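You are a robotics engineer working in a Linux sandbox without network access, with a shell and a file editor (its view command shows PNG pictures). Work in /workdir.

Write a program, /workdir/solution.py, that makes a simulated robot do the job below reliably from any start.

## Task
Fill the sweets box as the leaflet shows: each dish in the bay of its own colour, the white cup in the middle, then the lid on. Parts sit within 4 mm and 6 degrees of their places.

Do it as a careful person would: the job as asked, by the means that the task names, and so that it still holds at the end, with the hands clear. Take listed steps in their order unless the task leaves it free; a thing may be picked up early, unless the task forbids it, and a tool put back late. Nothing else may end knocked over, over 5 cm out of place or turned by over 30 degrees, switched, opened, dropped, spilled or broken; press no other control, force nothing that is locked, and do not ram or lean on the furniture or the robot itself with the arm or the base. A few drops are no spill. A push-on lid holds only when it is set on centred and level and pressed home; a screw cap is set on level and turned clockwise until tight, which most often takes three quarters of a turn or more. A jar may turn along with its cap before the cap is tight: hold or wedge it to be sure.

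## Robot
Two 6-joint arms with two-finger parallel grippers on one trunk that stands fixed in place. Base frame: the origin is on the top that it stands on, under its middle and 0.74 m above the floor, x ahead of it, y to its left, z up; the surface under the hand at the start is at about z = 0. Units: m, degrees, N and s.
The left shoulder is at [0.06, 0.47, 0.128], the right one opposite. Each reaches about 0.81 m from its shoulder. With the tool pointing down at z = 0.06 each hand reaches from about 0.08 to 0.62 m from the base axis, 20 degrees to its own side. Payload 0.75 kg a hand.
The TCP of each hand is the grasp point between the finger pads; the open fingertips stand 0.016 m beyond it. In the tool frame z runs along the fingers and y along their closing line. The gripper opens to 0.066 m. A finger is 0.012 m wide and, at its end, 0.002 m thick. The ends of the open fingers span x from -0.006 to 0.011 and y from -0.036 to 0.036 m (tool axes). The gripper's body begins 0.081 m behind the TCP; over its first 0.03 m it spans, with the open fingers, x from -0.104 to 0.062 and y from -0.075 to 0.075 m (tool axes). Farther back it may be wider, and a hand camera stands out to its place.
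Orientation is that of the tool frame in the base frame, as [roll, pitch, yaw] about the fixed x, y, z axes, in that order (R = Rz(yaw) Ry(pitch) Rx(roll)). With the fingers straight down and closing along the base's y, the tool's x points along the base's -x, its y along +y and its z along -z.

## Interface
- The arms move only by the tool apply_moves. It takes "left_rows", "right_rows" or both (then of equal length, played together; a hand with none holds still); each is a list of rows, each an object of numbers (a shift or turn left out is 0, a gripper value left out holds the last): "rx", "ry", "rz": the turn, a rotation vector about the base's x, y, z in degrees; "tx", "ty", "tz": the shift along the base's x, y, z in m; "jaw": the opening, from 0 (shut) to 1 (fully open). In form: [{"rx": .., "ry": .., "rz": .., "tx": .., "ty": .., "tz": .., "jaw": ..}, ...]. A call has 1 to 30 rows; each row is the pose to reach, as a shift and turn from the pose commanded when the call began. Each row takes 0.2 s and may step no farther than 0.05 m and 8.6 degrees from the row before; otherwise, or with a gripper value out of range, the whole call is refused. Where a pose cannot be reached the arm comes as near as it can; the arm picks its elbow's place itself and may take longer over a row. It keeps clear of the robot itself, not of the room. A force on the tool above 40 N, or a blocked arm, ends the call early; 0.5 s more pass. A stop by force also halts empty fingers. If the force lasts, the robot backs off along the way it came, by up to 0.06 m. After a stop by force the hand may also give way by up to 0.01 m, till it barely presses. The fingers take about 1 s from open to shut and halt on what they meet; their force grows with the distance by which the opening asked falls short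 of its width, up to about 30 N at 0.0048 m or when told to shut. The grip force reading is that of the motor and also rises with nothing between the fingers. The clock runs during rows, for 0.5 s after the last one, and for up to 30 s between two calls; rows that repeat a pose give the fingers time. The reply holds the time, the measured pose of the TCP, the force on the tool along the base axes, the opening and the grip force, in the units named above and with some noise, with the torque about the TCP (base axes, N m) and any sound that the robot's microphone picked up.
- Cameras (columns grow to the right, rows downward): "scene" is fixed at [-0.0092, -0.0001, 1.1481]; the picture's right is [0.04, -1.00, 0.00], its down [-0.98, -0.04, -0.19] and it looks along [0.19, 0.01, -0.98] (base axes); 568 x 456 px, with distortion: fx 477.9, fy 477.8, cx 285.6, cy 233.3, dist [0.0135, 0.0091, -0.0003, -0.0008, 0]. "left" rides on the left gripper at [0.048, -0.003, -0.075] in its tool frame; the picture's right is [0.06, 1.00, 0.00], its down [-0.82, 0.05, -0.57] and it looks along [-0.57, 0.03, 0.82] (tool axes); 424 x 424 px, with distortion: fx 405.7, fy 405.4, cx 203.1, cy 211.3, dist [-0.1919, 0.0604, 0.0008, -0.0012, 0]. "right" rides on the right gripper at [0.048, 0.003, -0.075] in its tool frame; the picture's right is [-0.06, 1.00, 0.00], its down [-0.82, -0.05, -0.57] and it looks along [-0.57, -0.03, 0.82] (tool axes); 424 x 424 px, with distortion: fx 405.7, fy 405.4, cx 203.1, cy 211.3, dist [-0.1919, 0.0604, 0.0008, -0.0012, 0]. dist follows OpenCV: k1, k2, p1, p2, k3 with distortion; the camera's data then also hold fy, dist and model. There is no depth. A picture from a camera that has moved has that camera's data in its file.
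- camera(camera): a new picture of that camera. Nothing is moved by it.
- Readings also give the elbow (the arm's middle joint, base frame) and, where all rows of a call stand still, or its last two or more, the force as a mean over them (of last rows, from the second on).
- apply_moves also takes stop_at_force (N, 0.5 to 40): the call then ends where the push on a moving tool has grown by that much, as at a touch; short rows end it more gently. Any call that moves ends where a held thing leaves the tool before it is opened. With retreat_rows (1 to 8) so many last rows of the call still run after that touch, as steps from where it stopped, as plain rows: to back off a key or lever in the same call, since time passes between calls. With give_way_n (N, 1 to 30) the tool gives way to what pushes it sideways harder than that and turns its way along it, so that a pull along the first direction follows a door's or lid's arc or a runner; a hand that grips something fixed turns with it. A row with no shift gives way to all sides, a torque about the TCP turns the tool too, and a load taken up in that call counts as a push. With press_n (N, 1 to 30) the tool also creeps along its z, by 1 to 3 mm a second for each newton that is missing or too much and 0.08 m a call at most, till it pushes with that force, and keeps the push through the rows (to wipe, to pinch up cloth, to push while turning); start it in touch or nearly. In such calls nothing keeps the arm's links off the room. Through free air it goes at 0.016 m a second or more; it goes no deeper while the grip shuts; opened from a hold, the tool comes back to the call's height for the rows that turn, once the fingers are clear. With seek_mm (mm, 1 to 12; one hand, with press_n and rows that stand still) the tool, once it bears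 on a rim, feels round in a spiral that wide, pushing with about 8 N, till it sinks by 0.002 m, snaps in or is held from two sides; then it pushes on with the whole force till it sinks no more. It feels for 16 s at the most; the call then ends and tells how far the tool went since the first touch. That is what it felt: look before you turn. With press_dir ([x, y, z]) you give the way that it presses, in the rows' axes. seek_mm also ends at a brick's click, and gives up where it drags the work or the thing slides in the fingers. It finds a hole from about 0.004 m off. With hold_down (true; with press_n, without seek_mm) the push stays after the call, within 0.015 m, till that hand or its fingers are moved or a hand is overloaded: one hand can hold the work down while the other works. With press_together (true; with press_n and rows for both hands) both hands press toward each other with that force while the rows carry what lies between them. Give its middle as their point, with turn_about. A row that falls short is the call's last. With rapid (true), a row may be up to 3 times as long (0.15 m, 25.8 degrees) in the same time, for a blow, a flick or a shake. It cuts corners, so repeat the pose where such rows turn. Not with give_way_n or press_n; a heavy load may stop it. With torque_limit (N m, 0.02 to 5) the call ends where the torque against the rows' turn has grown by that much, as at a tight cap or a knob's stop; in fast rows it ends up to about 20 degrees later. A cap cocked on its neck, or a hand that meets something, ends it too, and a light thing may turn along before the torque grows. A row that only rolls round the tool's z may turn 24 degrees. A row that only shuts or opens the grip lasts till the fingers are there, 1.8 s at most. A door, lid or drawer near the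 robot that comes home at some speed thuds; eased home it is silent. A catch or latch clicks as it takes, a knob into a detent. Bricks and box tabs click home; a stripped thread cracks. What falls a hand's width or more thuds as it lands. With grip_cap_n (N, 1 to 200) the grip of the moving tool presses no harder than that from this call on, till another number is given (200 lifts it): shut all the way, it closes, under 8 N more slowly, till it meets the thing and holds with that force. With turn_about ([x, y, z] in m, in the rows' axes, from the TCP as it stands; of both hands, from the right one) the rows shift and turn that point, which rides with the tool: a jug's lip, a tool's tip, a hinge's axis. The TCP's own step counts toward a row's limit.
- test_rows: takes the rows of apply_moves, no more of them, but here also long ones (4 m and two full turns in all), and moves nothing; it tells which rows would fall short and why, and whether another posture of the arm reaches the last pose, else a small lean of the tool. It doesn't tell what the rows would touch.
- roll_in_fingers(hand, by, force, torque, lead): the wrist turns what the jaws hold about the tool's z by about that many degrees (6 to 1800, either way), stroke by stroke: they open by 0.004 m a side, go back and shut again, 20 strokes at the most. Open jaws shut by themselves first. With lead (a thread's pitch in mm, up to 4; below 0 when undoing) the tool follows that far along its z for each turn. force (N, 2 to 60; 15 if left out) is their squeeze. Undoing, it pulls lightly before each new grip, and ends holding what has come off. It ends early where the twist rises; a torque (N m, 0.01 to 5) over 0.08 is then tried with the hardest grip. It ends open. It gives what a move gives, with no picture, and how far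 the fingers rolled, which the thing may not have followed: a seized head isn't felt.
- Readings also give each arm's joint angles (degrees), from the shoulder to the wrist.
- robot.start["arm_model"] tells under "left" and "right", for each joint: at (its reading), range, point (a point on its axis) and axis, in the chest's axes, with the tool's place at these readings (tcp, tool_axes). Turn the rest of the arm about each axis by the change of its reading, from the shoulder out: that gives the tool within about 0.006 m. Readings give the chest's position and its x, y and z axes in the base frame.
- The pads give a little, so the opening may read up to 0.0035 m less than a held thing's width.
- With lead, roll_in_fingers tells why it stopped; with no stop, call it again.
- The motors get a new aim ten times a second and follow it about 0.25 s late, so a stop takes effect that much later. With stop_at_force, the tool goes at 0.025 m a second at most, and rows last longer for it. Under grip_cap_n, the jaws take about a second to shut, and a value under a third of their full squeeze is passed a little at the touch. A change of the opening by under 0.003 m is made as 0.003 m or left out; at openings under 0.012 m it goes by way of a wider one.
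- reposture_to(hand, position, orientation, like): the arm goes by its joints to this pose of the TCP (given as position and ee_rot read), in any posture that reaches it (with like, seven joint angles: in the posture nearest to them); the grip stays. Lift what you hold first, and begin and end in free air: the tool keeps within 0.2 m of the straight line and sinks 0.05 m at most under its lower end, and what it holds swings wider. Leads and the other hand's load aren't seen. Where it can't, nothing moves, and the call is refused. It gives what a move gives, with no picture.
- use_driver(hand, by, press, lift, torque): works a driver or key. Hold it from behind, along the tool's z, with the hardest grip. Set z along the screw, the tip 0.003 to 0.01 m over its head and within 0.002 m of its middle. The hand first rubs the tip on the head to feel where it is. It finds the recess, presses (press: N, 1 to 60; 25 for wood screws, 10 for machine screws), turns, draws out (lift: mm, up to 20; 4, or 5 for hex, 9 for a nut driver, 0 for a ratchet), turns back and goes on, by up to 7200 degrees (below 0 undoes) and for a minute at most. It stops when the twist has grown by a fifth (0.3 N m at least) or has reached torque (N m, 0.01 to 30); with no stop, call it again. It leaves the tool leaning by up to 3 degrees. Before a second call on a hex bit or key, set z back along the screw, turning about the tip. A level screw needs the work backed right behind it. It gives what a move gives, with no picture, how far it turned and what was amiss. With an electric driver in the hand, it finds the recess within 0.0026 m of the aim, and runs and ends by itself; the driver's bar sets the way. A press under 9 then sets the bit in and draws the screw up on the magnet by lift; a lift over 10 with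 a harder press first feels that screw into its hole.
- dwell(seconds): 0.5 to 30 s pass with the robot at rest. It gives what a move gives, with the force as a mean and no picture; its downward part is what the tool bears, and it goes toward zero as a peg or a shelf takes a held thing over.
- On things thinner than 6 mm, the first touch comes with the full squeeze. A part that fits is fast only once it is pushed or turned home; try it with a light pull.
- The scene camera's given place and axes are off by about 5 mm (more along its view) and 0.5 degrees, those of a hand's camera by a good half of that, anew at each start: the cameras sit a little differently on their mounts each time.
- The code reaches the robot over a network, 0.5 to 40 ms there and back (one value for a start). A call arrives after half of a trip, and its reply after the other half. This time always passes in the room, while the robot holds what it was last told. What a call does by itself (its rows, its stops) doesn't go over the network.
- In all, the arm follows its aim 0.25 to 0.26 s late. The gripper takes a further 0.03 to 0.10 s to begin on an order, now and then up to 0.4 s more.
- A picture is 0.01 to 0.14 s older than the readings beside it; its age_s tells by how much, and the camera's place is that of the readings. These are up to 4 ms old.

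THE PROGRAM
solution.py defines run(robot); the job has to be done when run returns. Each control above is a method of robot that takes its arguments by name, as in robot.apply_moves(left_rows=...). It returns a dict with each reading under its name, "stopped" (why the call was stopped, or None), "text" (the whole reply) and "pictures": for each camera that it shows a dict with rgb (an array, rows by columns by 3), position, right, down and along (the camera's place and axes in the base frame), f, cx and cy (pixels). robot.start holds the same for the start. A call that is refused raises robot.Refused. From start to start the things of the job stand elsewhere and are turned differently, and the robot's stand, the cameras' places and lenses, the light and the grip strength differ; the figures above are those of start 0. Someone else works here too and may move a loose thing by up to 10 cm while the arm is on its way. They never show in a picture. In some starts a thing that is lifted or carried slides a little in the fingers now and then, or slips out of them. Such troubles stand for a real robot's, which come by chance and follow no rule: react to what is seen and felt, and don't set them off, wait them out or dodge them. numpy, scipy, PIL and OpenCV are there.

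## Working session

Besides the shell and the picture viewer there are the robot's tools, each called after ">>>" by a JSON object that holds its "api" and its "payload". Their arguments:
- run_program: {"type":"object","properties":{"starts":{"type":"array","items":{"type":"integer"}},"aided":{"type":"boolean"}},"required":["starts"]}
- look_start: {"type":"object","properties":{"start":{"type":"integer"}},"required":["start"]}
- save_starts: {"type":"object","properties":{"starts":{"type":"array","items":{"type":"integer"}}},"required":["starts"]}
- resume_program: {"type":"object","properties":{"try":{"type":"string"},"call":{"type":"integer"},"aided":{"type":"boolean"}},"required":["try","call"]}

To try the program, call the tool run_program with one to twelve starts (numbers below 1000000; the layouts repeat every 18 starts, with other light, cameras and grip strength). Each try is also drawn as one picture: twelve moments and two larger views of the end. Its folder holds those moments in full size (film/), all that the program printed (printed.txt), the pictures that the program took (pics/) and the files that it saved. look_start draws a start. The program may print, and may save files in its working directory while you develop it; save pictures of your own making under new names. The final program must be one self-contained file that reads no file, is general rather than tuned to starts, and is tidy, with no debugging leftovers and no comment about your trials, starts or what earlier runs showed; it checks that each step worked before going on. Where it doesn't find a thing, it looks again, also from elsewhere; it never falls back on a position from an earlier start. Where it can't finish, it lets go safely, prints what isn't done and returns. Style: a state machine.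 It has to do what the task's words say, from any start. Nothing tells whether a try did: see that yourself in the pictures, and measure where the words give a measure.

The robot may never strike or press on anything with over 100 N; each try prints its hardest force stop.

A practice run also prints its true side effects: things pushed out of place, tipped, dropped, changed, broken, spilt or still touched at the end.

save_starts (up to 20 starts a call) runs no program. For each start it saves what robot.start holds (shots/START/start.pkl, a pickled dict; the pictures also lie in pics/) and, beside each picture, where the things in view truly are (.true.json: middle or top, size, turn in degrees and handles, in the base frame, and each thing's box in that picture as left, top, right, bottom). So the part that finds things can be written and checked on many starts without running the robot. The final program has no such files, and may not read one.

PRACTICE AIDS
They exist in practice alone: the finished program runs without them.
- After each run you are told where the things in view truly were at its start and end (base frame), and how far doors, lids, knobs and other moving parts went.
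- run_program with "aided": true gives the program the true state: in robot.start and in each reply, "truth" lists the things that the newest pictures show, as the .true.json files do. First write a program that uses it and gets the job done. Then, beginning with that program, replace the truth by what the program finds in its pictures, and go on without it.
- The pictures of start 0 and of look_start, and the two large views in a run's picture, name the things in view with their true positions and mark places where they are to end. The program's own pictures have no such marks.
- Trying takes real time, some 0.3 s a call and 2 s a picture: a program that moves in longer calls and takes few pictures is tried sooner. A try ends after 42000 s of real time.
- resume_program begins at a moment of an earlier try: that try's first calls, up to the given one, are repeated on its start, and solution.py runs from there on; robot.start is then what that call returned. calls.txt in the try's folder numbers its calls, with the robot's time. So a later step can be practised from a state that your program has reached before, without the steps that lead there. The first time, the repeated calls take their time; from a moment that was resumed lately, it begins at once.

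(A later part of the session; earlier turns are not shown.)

>>> {"api": "run_program", "payload": {"starts": [82,83,84,85,86,87,88,89,90,91]}}

```text
start 82: the program ran to its end; ended at 583 s after 448 calls; force stops 0; side effects: none; picture: runs/028_start82/film.png
truly, at the start (base frame, m): lacquer sweets box middle [0.362, -0.06, 0.01], turned -90.0 degrees; candied coconut dish middle [0.369, 0.113, 0.025], turned 151.0 degrees; candied ginger dish middle [0.233, 0.36, 0.021], turned -98.0 degrees; candied kumquat dish middle [0.202, 0.237, 0.025], turned -57.0 degrees; candied lotus seed dish middle [0.328, 0.274, 0.025], turned 94.0 degrees; candied tamarind dish middle [0.447, 0.236, 0.025], turned 137.0 degrees; candied winter melon dish middle [0.178, -0.021, 0.015], turned 113.0 degrees; melon seed cup middle [0.244, -0.397, 0.032], turned 121.0 degrees; sweets box lid middle [0.418, -0.348, 0.05], turned -88.0 degrees; sweet dish board middle [0.342, 0.213, 0.005], turned -86.0 degrees; sweets box leaflet middle [0.655, -0.04, 0.133], turned -88.0 degrees; sweets lid board middle [0.368, -0.35, 0.005], turned -88.0 degrees
truly, at the end (base frame, m): lacquer sweets box middle [0.378, -0.06, 0.01], turned -91.0 degrees; candied coconut dish middle [0.434, -0.061, 0.021], turned -90.0 degrees; candied ginger dish middle [0.407, -0.011, 0.021], turned -31.0 degrees; candied kumquat dish middle [0.351, -0.012, 0.021], turned 29.0 degrees; candied lotus seed dish middle [0.322, -0.059, 0.021], turned 89.0 degrees; candied tamarind dish middle [0.35, -0.11, 0.021], turned 149.0 degrees; candied winter melon dish middle [0.406, -0.109, 0.021], turned -151.0 degrees; melon seed cup middle [0.378, -0.06, 0.028], turned 89.0 degrees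; sweets box lid middle [0.378, -0.058, 0.046], turned -91.0 degrees; sweets lid board middle [0.368, -0.35, 0.005], turned -88.0 degrees; sweet dish board middle [0.342, 0.213, 0.005], turned -86.0 degrees
The box is filled and its lid is on.

start 83: the program ran to its end; ended at 578 s after 394 calls; force stops 0; side effects: none; picture: runs/028_start83/film.png
truly, at the start (base frame, m): lacquer sweets box middle [0.357, -0.066, 0.01], turned -95.0 degrees; candied coconut dish middle [0.33, 0.166, 0.025], turned -99.0 degrees; candied ginger dish middle [0.214, 0.306, 0.025], turned -122.0 degrees; candied kumquat dish middle [0.436, 0.169, 0.025], turned -148.0 degrees; candied lotus seed dish middle [0.323, 0.358, 0.025], turned -94.0 degrees; candied tamarind dish middle [0.513, 0.271, 0.025], turned 92.0 degrees; candied winter melon dish middle [0.198, -0.01, 0.015], turned 89.0 degrees; melon seed cup middle [0.185, -0.231, 0.022], turned 31.0 degrees; sweets box lid middle [0.423, -0.333, 0.05], turned -91.0 degrees; sweet dish board middle [0.35, 0.225, 0.005], turned -99.0 degrees; sweets lid board middle [0.373, -0.332, 0.005], turned -91.0 degrees; sweets box leaflet middle [0.658, -0.089, 0.133], turned -91.0 degrees
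truly, at the end (base frame, m): lacquer sweets box middle [0.358, -0.067, 0.01], turned -95.0 degrees; candied coconut dish middle [0.415, -0.071, 0.021], turned -95.0 degrees; candied ginger dish middle [0.392, -0.021, 0.021], turned -35.0 degrees; candied kumquat dish middle [0.335, -0.017, 0.021], turned 24.0 degrees; candied lotus seed dish middle [0.302, -0.063, 0.021], turned 85.0 degrees; candied tamarind dish middle [0.327, -0.114, 0.021], turned 145.0 degrees; candied winter melon dish middle [0.382, -0.117, 0.021], turned -155.0 degrees; melon seed cup middle [0.358, -0.066, 0.028], turned 25.0 degrees; sweets box lid middle [0.359, -0.066, 0.046], turned -95.0 degrees; sweets lid board middle [0.373, -0.332, 0.005], turned -91.0 degrees; sweet dish board middle [0.35, 0.225, 0.005], turned -99.0 degrees
The box is filled and its lid is on.

start 84: the program ran to its end; ended at 788 s after 533 calls; force stops 0; side effects: none; picture: runs/028_start84/film.png
truly, at the start (base frame, m): lacquer sweets box middle [0.325, -0.089, 0.01], turned -87.0 degrees; candied coconut dish middle [0.526, 0.243, 0.021], turned 74.0 degrees; candied ginger dish middle [0.189, 0.286, 0.022], turned -110.0 degrees; candied kumquat dish middle [0.394, 0.114, 0.025], turned -124.0 degrees; candied lotus seed dish middle [0.336, 0.291, 0.025], turned 122.0 degrees; candied tamarind dish middle [0.433, 0.259, 0.025], turned 93.0 degrees; candied winter melon dish middle [0.24, 0.096, 0.025], turned -16.0 degrees; melon seed cup middle [0.252, -0.395, 0.032], turned -4.0 degrees; sweets box lid middle [0.401, -0.383, 0.05], turned 87.0 degrees; sweet dish board middle [0.357, 0.193, 0.005], turned -87.0 degrees; sweets lid board middle [0.344, -0.373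, 0.005], turned -90.0 degrees; sweets box leaflet middle [0.66, -0.078, 0.133], turned -88.0 degrees
truly, at the end (base frame, m): lacquer sweets box middle [0.326, -0.089, 0.01], turned -87.0 degrees; candied coconut dish middle [0.382, -0.086, 0.021], turned -87.0 degrees; candied ginger dish middle [0.351, -0.038, 0.021], turned -27.0 degrees; candied kumquat dish middle [0.295, -0.043, 0.021], turned 33.0 degrees; candied lotus seed dish middle [0.271, -0.092, 0.021], turned 93.0 degrees; candied tamarind dish middle [0.3, -0.139, 0.021], turned 153.0 degrees; candied winter melon dish middle [0.356, -0.136, 0.021], turned -146.0 degrees; melon seed cup middle [0.327, -0.09, 0.028], turned -27.0 degrees; sweets box lid middle [0.327, -0.089, 0.046], turned 93.0 degrees; sweets lid board middle [0.344, -0.373, 0.005], turned -90.0 degrees; sweet dish board middle [0.357, 0.193, 0.005], turned -87.0 degrees
The box is filled and its lid is on.

start 85: the program ran to its end; ended at 462 s after 343 calls; force stops 0; side effects: none; picture: runs/028_start85/film.png
truly, at the start (base frame, m): lacquer sweets box middle [0.331, 0.029, 0.01], turned -95.0 degrees; candied coconut dish middle [0.53, 0.342, 0.024], turned -24.0 degrees; candied ginger dish middle [0.212, 0.335, 0.023], turned -173.0 degrees; candied kumquat dish middle [0.427, 0.384, 0.025], turned 81.0 degrees; candied lotus seed dish middle [0.167, 0.215, 0.015], turned 137.0 degrees; candied tamarind dish middle [0.332, 0.423, 0.025], turned 110.0 degrees; candied winter melon dish middle [0.432, 0.219, 0.025], turned -138.0 degrees; melon seed cup middle [0.167, -0.153, 0.022], turned 148.0 degrees; sweets box lid middle [0.396, -0.364, 0.049], turned -101.0 degrees; sweet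 dish board middle [0.375, 0.3, 0.005], turned -90.0 degrees; sweets lid board middle [0.337, -0.27, 0.005], turned -99.0 degrees; sweets box leaflet middle [0.65, 0.02, 0.133], turned -91.0 degrees
truly, at the end (base frame, m): lacquer sweets box middle [0.331, 0.029, 0.01], turned -95.0 degrees; candied coconut dish middle [0.386, 0.024, 0.021], turned -95.0 degrees; candied ginger dish middle [0.362, 0.074, 0.021], turned -35.0 degrees; candied kumquat dish middle [0.306, 0.08, 0.021], turned 25.0 degrees; candied lotus seed dish middle [0.275, 0.034, 0.021], turned 85.0 degrees; candied tamarind dish middle [0.299, -0.018, 0.021], turned 145.0 degrees; candied winter melon dish middle [0.354, -0.023, 0.021], turned -155.0 degrees; melon seed cup middle [0.332, 0.029, 0.028], turned 85.0 degrees; sweets box lid middle [0.332, 0.03, 0.046], turned -35.0 degrees; sweet dish board middle [0.375, 0.3, 0.005], turned -90.0 degrees; sweets lid board middle [0.337, -0.27, 0.005], turned -99.0 degrees; cake box leaflet middle [0.08, -0.801, 0.133], turned 0.0 degrees
The box is filled and its lid is on.

start 86: the program ran to its end; ended at 555 s after 387 calls; force stops 0; side effects: none; picture: runs/028_start86/film.png
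truly, at the start (base frame, m): lacquer sweets box middle [0.326, 0.018, 0.01], turned -89.0 degrees; candied coconut dish middle [0.17, 0.227, 0.015], turned 55.0 degrees; candied ginger dish middle [0.364, 0.226, 0.025], turned -129.0 degrees; candied kumquat dish middle [0.455, 0.238, 0.025], turned 90.0 degrees; candied lotus seed dish middle [0.538, 0.392, 0.023], turned 3.0 degrees; candied tamarind dish middle [0.432, 0.41, 0.025], turned 92.0 degrees; candied winter melon dish middle [0.19, 0.359, 0.019], turned -65.0 degrees; melon seed cup middle [0.484, -0.038, 0.022], turned 31.0 degrees; sweets box lid middle [0.218, -0.274, 0.049], turned 143.0 degrees; sweet dish board middle [0.375, 0.3, 0.005], turned -90.0 degrees; sweets lid board middle [0.374, -0.264, 0.005], turned -89.0 degrees; sweets box leaflet middle [0.664, 0.029, 0.133], turned -90.0 degrees
truly, at the end (base frame, m): lacquer sweets box middle [0.327, 0.022, 0.01], turned -89.0 degrees; candied coconut dish middle [0.383, 0.022, 0.021], turned -89.0 degrees; candied ginger dish middle [0.354, 0.07, 0.021], turned -29.0 degrees; candied kumquat dish middle [0.298, 0.071, 0.021], turned 31.0 degrees; candied lotus seed dish middle [0.271, 0.022, 0.021], turned 92.0 degrees; candied tamarind dish middle [0.3, -0.028, 0.021], turned 151.0 degrees; candied winter melon dish middle [0.355, -0.027, 0.021], turned -149.0 degrees; melon seed cup middle [0.327, 0.023, 0.028], turned 31.0 degrees; sweets box lid middle [0.328, 0.023, 0.046], turned 151.0 degrees; sweet dish board middle [0.375, 0.3, 0.005], turned -90.0 degrees; sweets lid board middle [0.374, -0.264, 0.005], turned -89.0 degrees; cake box leaflet middle [0.08, -0.801, 0.133], turned 0.0 degrees
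The box is filled and its lid is on.

start 87: the program ran to its end; ended at 529 s after 387 calls; force stops 0; side effects: none; picture: runs/028_start87/film.png
truly, at the start (base frame, m): lacquer sweets box middle [0.252, -0.023, 0.01], turned -93.0 degrees; candied coconut dish middle [0.269, 0.409, 0.022], turned 96.0 degrees; candied ginger dish middle [0.299, 0.308, 0.025], turned 180.0 degrees; candied kumquat dish middle [0.314, 0.182, 0.025], turned -137.0 degrees; candied lotus seed dish middle [0.124, 0.177, 0.015], turned -86.0 degrees; candied tamarind dish middle [0.411, 0.339, 0.025], turned 72.0 degrees; candied winter melon dish middle [0.207, 0.189, 0.025], turned -84.0 degrees; melon seed cup middle [0.18, -0.306, 0.032], turned -135.0 degrees; sweets box lid middle [0.375, -0.29, 0.05], turned -90.0 degrees; sweet dish board middle [0.3, 0.261, 0.005], turned -84.0 degrees; sweets box leaflet middle [0.608, -0.019, 0.133], turned -89.0 degrees; sweets lid board middle [0.325, -0.29, 0.005], turned -90.0 degrees
truly, at the end (base frame, m): lacquer sweets box middle [0.252, -0.022, 0.01], turned -92.0 degrees; candied coconut dish middle [0.308, -0.024, 0.021], turned -92.0 degrees; candied ginger dish middle [0.282, 0.025, 0.021], turned -33.0 degrees; candied kumquat dish middle [0.226, 0.028, 0.021], turned 28.0 degrees; candied lotus seed dish middle [0.196, -0.02, 0.021], turned 88.0 degrees; candied tamarind dish middle [0.221, -0.07, 0.021], turned 148.0 degrees; candied winter melon dish middle [0.278, -0.072, 0.021], turned -152.0 degrees; melon seed cup middle [0.253, -0.022, 0.028], turned -152.0 degrees; sweets box lid middle [0.252, -0.02, 0.046], turned -93.0 degrees; sweets lid board middle [0.325, -0.29, 0.005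], turned -90.0 degrees; sweet dish board middle [0.3, 0.261, 0.005], turned -84.0 degrees
The box is filled and its lid is on.

start 88: the program ran to its end; ended at 595 s after 420 calls; force stops 0; side effects: none; picture: runs/028_start88/film.png
truly, at the start (base frame, m): lacquer sweets box middle [0.351, -0.068, 0.01], turned -91.0 degrees; candied coconut dish middle [0.182, 0.249, 0.015], turned -69.0 degrees; candied ginger dish middle [0.253, 0.358, 0.02], turned 24.0 degrees; candied kumquat dish middle [0.455, 0.272, 0.025], turned -49.0 degrees; candied lotus seed dish middle [0.171, 0.034, 0.015], turned -81.0 degrees; candied tamarind dish middle [0.382, 0.364, 0.015], turned -177.0 degrees; candied winter melon dish middle [0.352, 0.121, 0.025], turned -23.0 degrees; melon seed cup middle [0.22, -0.262, 0.032], turned -91.0 degrees; sweets box lid middle [0.39, -0.408, 0.05], turned -8.0 degrees; sweet dish board middle [0.375, 0.2, 0.005], turned -90.0 degrees; sweets lid board middle [0.361, -0.329, 0.005], turned -91.0 degrees; sweets box leaflet middle [0.648, -0.053, 0.133], turned -92.0 degrees
truly, at the end (base frame, m): lacquer sweets box middle [0.353, -0.068, 0.01], turned -91.0 degrees; candied coconut dish middle [0.41, -0.07, 0.021], turned -91.0 degrees; candied ginger dish middle [0.382, -0.021, 0.021], turned -31.0 degrees; candied kumquat dish middle [0.327, -0.019, 0.021], turned 29.0 degrees; candied lotus seed dish middle [0.297, -0.068, 0.021], turned 89.0 degrees; candied tamarind dish middle [0.324, -0.117, 0.021], turned 149.0 degrees; candied winter melon dish middle [0.382, -0.116, 0.021], turned -151.0 degrees; melon seed cup middle [0.354, -0.067, 0.028], turned -91.0 degrees; sweets box lid middle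 [0.354, -0.068, 0.046], turned 29.0 degrees; sweets lid board middle [0.361, -0.329, 0.005], turned -91.0 degrees; sweet dish board middle [0.375, 0.2, 0.005], turned -90.0 degrees
The box is filled and its lid is on.

start 89: the program ran to its end; ended at 532 s after 382 calls; force stops 0; side effects: none; picture: runs/028_start89/film.png
truly, at the start (base frame, m): lacquer sweets box middle [0.337, -0.056, 0.01], turned -90.0 degrees; candied coconut dish middle [0.469, 0.215, 0.025], turned -77.0 degrees; candied ginger dish middle [0.227, 0.344, 0.023], turned -46.0 degrees; candied kumquat dish middle [0.479, 0.106, 0.025], turned 96.0 degrees; candied lotus seed dish middle [0.35, 0.305, 0.025], turned 106.0 degrees; candied tamarind dish middle [0.521, 0.333, 0.025], turned 21.0 degrees; candied winter melon dish middle [0.169, 0.144, 0.015], turned -146.0 degrees; melon seed cup middle [0.493, -0.13, 0.022], turned -118.0 degrees; sweets box lid middle [0.412, -0.392, 0.05], turned -100.0 degrees; sweet dish board middle [0.375, 0.2, 0.005], turned -90.0 degrees; sweets lid board middle [0.355, -0.373, 0.005], turned -100.0 degrees; sweets box leaflet middle [0.651, -0.039, 0.133], turned -90.0 degrees
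truly, at the end (base frame, m): lacquer sweets box middle [0.338, -0.058, 0.01], turned -90.0 degrees; candied coconut dish middle [0.395, -0.058, 0.021], turned -90.0 degrees; candied ginger dish middle [0.367, -0.01, 0.021], turned -30.0 degrees; candied kumquat dish middle [0.31, -0.009, 0.021], turned 30.0 degrees; candied lotus seed dish middle [0.283, -0.058, 0.021], turned 90.0 degrees; candied tamarind dish middle [0.311, -0.108, 0.021], turned 150.0 degrees; candied winter melon dish middle [0.367, -0.106, 0.021], turned -150.0 degrees; melon seed cup middle [0.338, -0.058, 0.028], turned -150.0 degrees; sweets box lid middle [0.34, -0.058, 0.046], turned -90.0 degrees; sweets lid board middle [0.355, -0.373, 0.005], turned -100.0 degrees; sweet dish board middle [0.375, 0.2, 0.005], turned -90.0 degrees
The box is filled and its lid is on.

start 90: the program ran to its end; ended at 600 s after 426 calls; force stops 0; side effects: none; picture: runs/028_start90/film.png
truly, at the start (base frame, m): lacquer sweets box middle [0.323, -0.035, 0.01], turned -88.0 degrees; candied coconut dish middle [0.125, 0.288, 0.015], turned -54.0 degrees; candied ginger dish middle [0.121, 0.142, 0.015], turned -93.0 degrees; candied kumquat dish middle [0.405, 0.188, 0.025], turned 90.0 degrees; candied lotus seed dish middle [0.284, 0.409, 0.02], turned -20.0 degrees; candied tamarind dish middle [0.427, 0.322, 0.025], turned 68.0 degrees; candied winter melon dish middle [0.266, 0.219, 0.025], turned -158.0 degrees; melon seed cup middle [0.408, -0.207, 0.032], turned 98.0 degrees; sweets box lid middle [0.31, -0.415, 0.05], turned -176.0 degrees; sweet dish board middle [0.325, 0.25, 0.005], turned -90.0 degrees; sweets lid board middle [0.302, -0.325, 0.005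], turned -82.0 degrees; sweets box leaflet middle [0.615, 0.011, 0.133], turned -91.0 degrees
truly, at the end (base frame, m): lacquer sweets box middle [0.323, -0.035, 0.01], turned -88.0 degrees; candied coconut dish middle [0.38, -0.035, 0.021], turned -88.0 degrees; candied ginger dish middle [0.35, 0.013, 0.021], turned -28.0 degrees; candied kumquat dish middle [0.293, 0.012, 0.021], turned 31.0 degrees; candied lotus seed dish middle [0.267, -0.038, 0.021], turned 92.0 degrees; candied tamarind dish middle [0.297, -0.086, 0.021], turned 152.0 degrees; candied winter melon dish middle [0.353, -0.084, 0.021], turned -149.0 degrees; melon seed cup middle [0.324, -0.034, 0.028], turned 92.0 degrees; sweets box lid middle [0.325, -0.034, 0.046], turned -148.0 degrees; sweets lid board middle [0.302, -0.325, 0.005], turned -82.0 degrees; sweet dish board middle [0.325, 0.25, 0.005], turned -90.0 degrees
Interrupted in step 'grip': stopped in row 6 (left hand): the held thing left the tool; the commanded pose is now the measured one
The box is filled and its lid is on.

start 91: the program ran to its end; ended at 573 s after 406 calls; force stops 0; side effects: none; picture: runs/028_start91/film.png
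truly, at the start (base frame, m): lacquer sweets box middle [0.308, -0.067, 0.01], turned -89.0 degrees; candied coconut dish middle [0.275, 0.104, 0.025], turned 18.0 degrees; candied ginger dish middle [0.209, 0.286, 0.021], turned -50.0 degrees; candied kumquat dish middle [0.499, 0.204, 0.025], turned -9.0 degrees; candied lotus seed dish middle [0.359, 0.364, 0.019], turned -158.0 degrees; candied tamarind dish middle [0.35, 0.24, 0.025], turned -40.0 degrees; candied winter melon dish middle [0.174, 0.13, 0.015], turned 75.0 degrees; melon seed cup middle [0.5, -0.083, 0.022], turned 179.0 degrees; sweets box lid middle [0.418, -0.434, 0.049], turned -176.0 degrees; sweet dish board middle [0.375, 0.2, 0.005], turned -90.0 degrees; sweets lid board middle [0.337, -0.338, 0.005], turned -87.0 degrees; sweets box leaflet middle [0.645, -0.096, 0.133], turned -91.0 degrees
truly, at the end (base frame, m): lacquer sweets box middle [0.312, -0.072, 0.01], turned -90.0 degrees; candied coconut dish middle [0.368, -0.073, 0.021], turned -90.0 degrees; candied ginger dish middle [0.34, -0.024, 0.021], turned -29.0 degrees; candied kumquat dish middle [0.284, -0.024, 0.021], turned 30.0 degrees; candied lotus seed dish middle [0.255, -0.073, 0.021], turned 90.0 degrees; candied tamarind dish middle [0.285, -0.12, 0.021], turned 150.0 degrees; candied winter melon dish middle [0.341, -0.12, 0.021], turned -149.0 degrees; melon seed cup middle [0.313, -0.071, 0.028], turned -150.0 degrees; sweets box lid middle [0.314, -0.071, 0.046], turned -150.0 degrees; sweets lid board middle [0.337, -0.338, 0.005], turned -87.0 degrees; sweet dish board middle [0.375, 0.2, 0.005], turned -90.0 degrees
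Interrupted in step 'grip': stopped in row 6 (left hand): the held thing left the tool; the commanded pose is now the measured one
The box is filled and its lid is on.
```

```bash
cd /workdir; cmp solution.py final_candidate_a.py && echo same; wc -l solution.py; python -m py_compile solution.py && echo compiles; grep -nE "open\(|pickle|\.true|truth|DEV|imwrite|np\.save|np\.load" solution.py; ls runs | tail -12; ls runs/028_start82
```

```text
same
1571 solution.py
compiles
027_start80
027_start81
028_start82
028_start83
028_start84
028_start85
028_start86
028_start87
028_start88
028_start89
028_start90
028_start91
calls.txt
film
film.png
pics
printed.txt
solution.py
```

View /workdir/runs/028_start82/film.png

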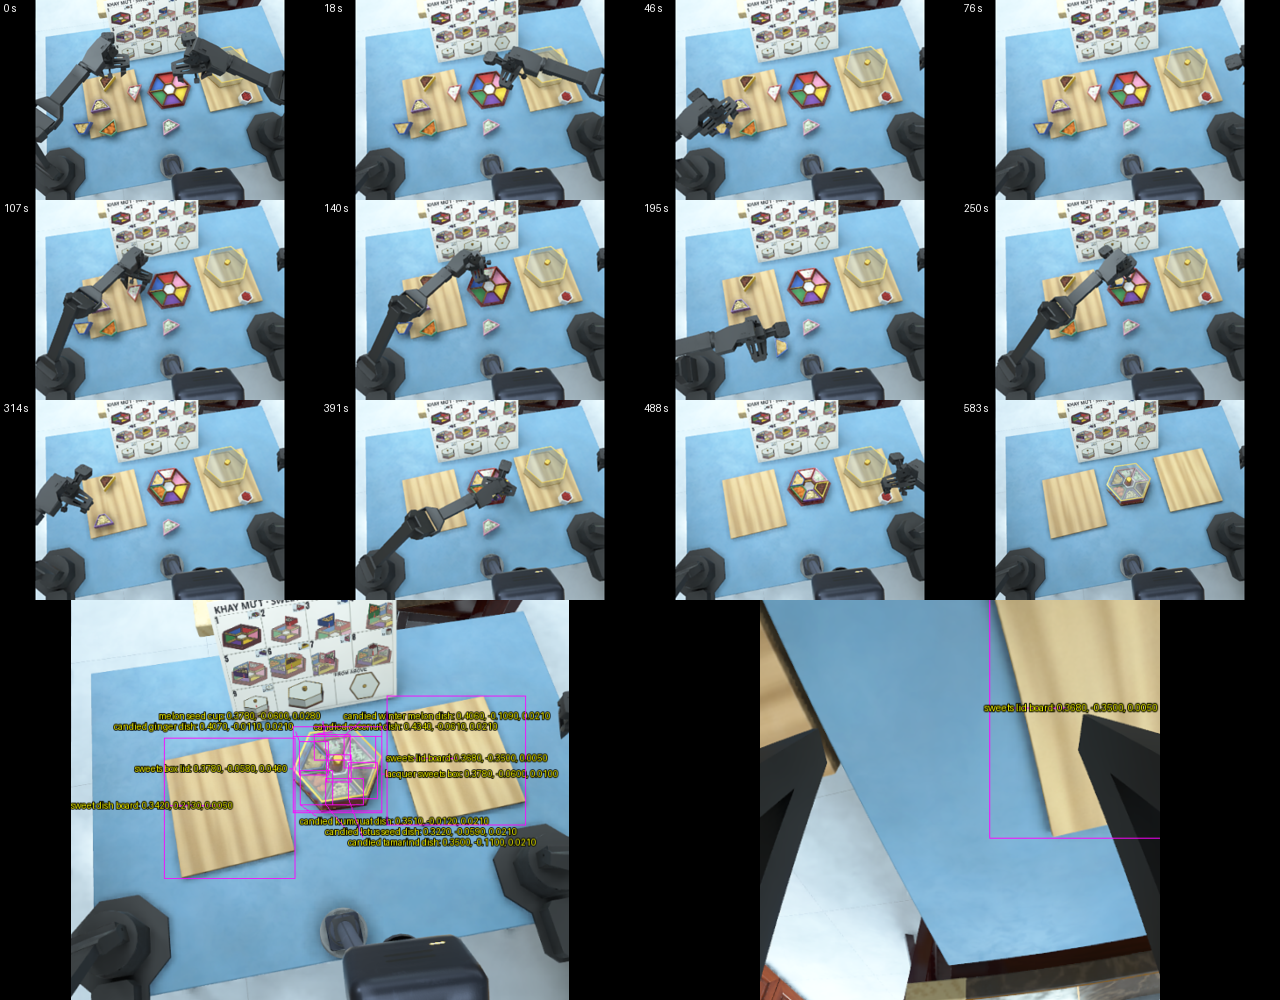

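```bash
cd /workdir; for d in runs/028_start*; do cmp -s $d/solution.py solution.py && s=same || s=DIFFERENT; echo "== $d ($s)"; cat $d/printed.txt | cut -c1-200; done; echo; echo "== 027_start74"; tail -8 runs/027_start74/printed.txt | cut -c1-200; echo; grep -niE "trial|earlier run|start [0-9]+|debug|todo|hack" solution.py; sed -n 1,30p solution.py
```

```text
== runs/028_start82 (same)
The box is filled and its lid is on.
== runs/028_start83 (same)
The box is filled and its lid is on.
== runs/028_start84 (same)
The box is filled and its lid is on.
== runs/028_start85 (same)
The box is filled and its lid is on.
== runs/028_start86 (same)
The box is filled and its lid is on.
== runs/028_start87 (same)
The box is filled and its lid is on.
== runs/028_start88 (same)
The box is filled and its lid is on.
== runs/028_start89 (same)
The box is filled and its lid is on.
== runs/028_start90 (same)
Interrupted in step 'grip': stopped in row 6 (left hand): the held thing left the tool; the commanded pose is now the measured one
The box is filled and its lid is on.
== runs/028_start91 (same)
Interrupted in step 'grip': stopped in row 6 (left hand): the held thing left the tool; the commanded pose is now the measured one
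The box is filled and its lid is on.

== 027_start74
Interrupted in step 'deliver': stopped in row 11 (right hand): the held thing left the tool; the commanded pose is now the measured one
Not in place: the red dish, the blue dish, the green dish, the purple dish, the yellow dish, the pink dish, the white cup, the lid
tries [1, 0, 0, 0, 0, 0, 0, 0] t 688.5

"""Fill the sweets box: six dishes into the bays of their colours, the white cup into the middle, then the lid on.

The things are found by fitting their shapes to the cameras' pictures. As the arms are soft and their readings inexact,
each move near a thing is corrected by the hand's camera, which sees the held part and the box in one picture.

The job is a state machine (class Job):

    prepare -> survey -> align -> take_stock -> choose -> ... -> finish
    for each part:  choose -> preview -> approach -> grip -> deliver -> lower -> set_down -> inspect -> choose
    where needed:   review, find, find_box, recover, put_aside

A part that no one hand can both take and seat is handed on by way of a free spot on the table.
Lengths are in m, angles in degrees.
"""
import copy
import itertools

import cv2
import numpy as np
from scipy.spatial import ConvexHull
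from scipy.spatial.transform import Rotation

cv2.setNumThreads(1)
UP = np.array([0.0, 0.0, 1.0])


# ---------------------------------------------------------------- poses (4 x 4 matrices)

def pose(position=(0, 0, 0), turn=(0, 0, 0)):
    """Pose from a position and a rotation vector in degrees."""
```

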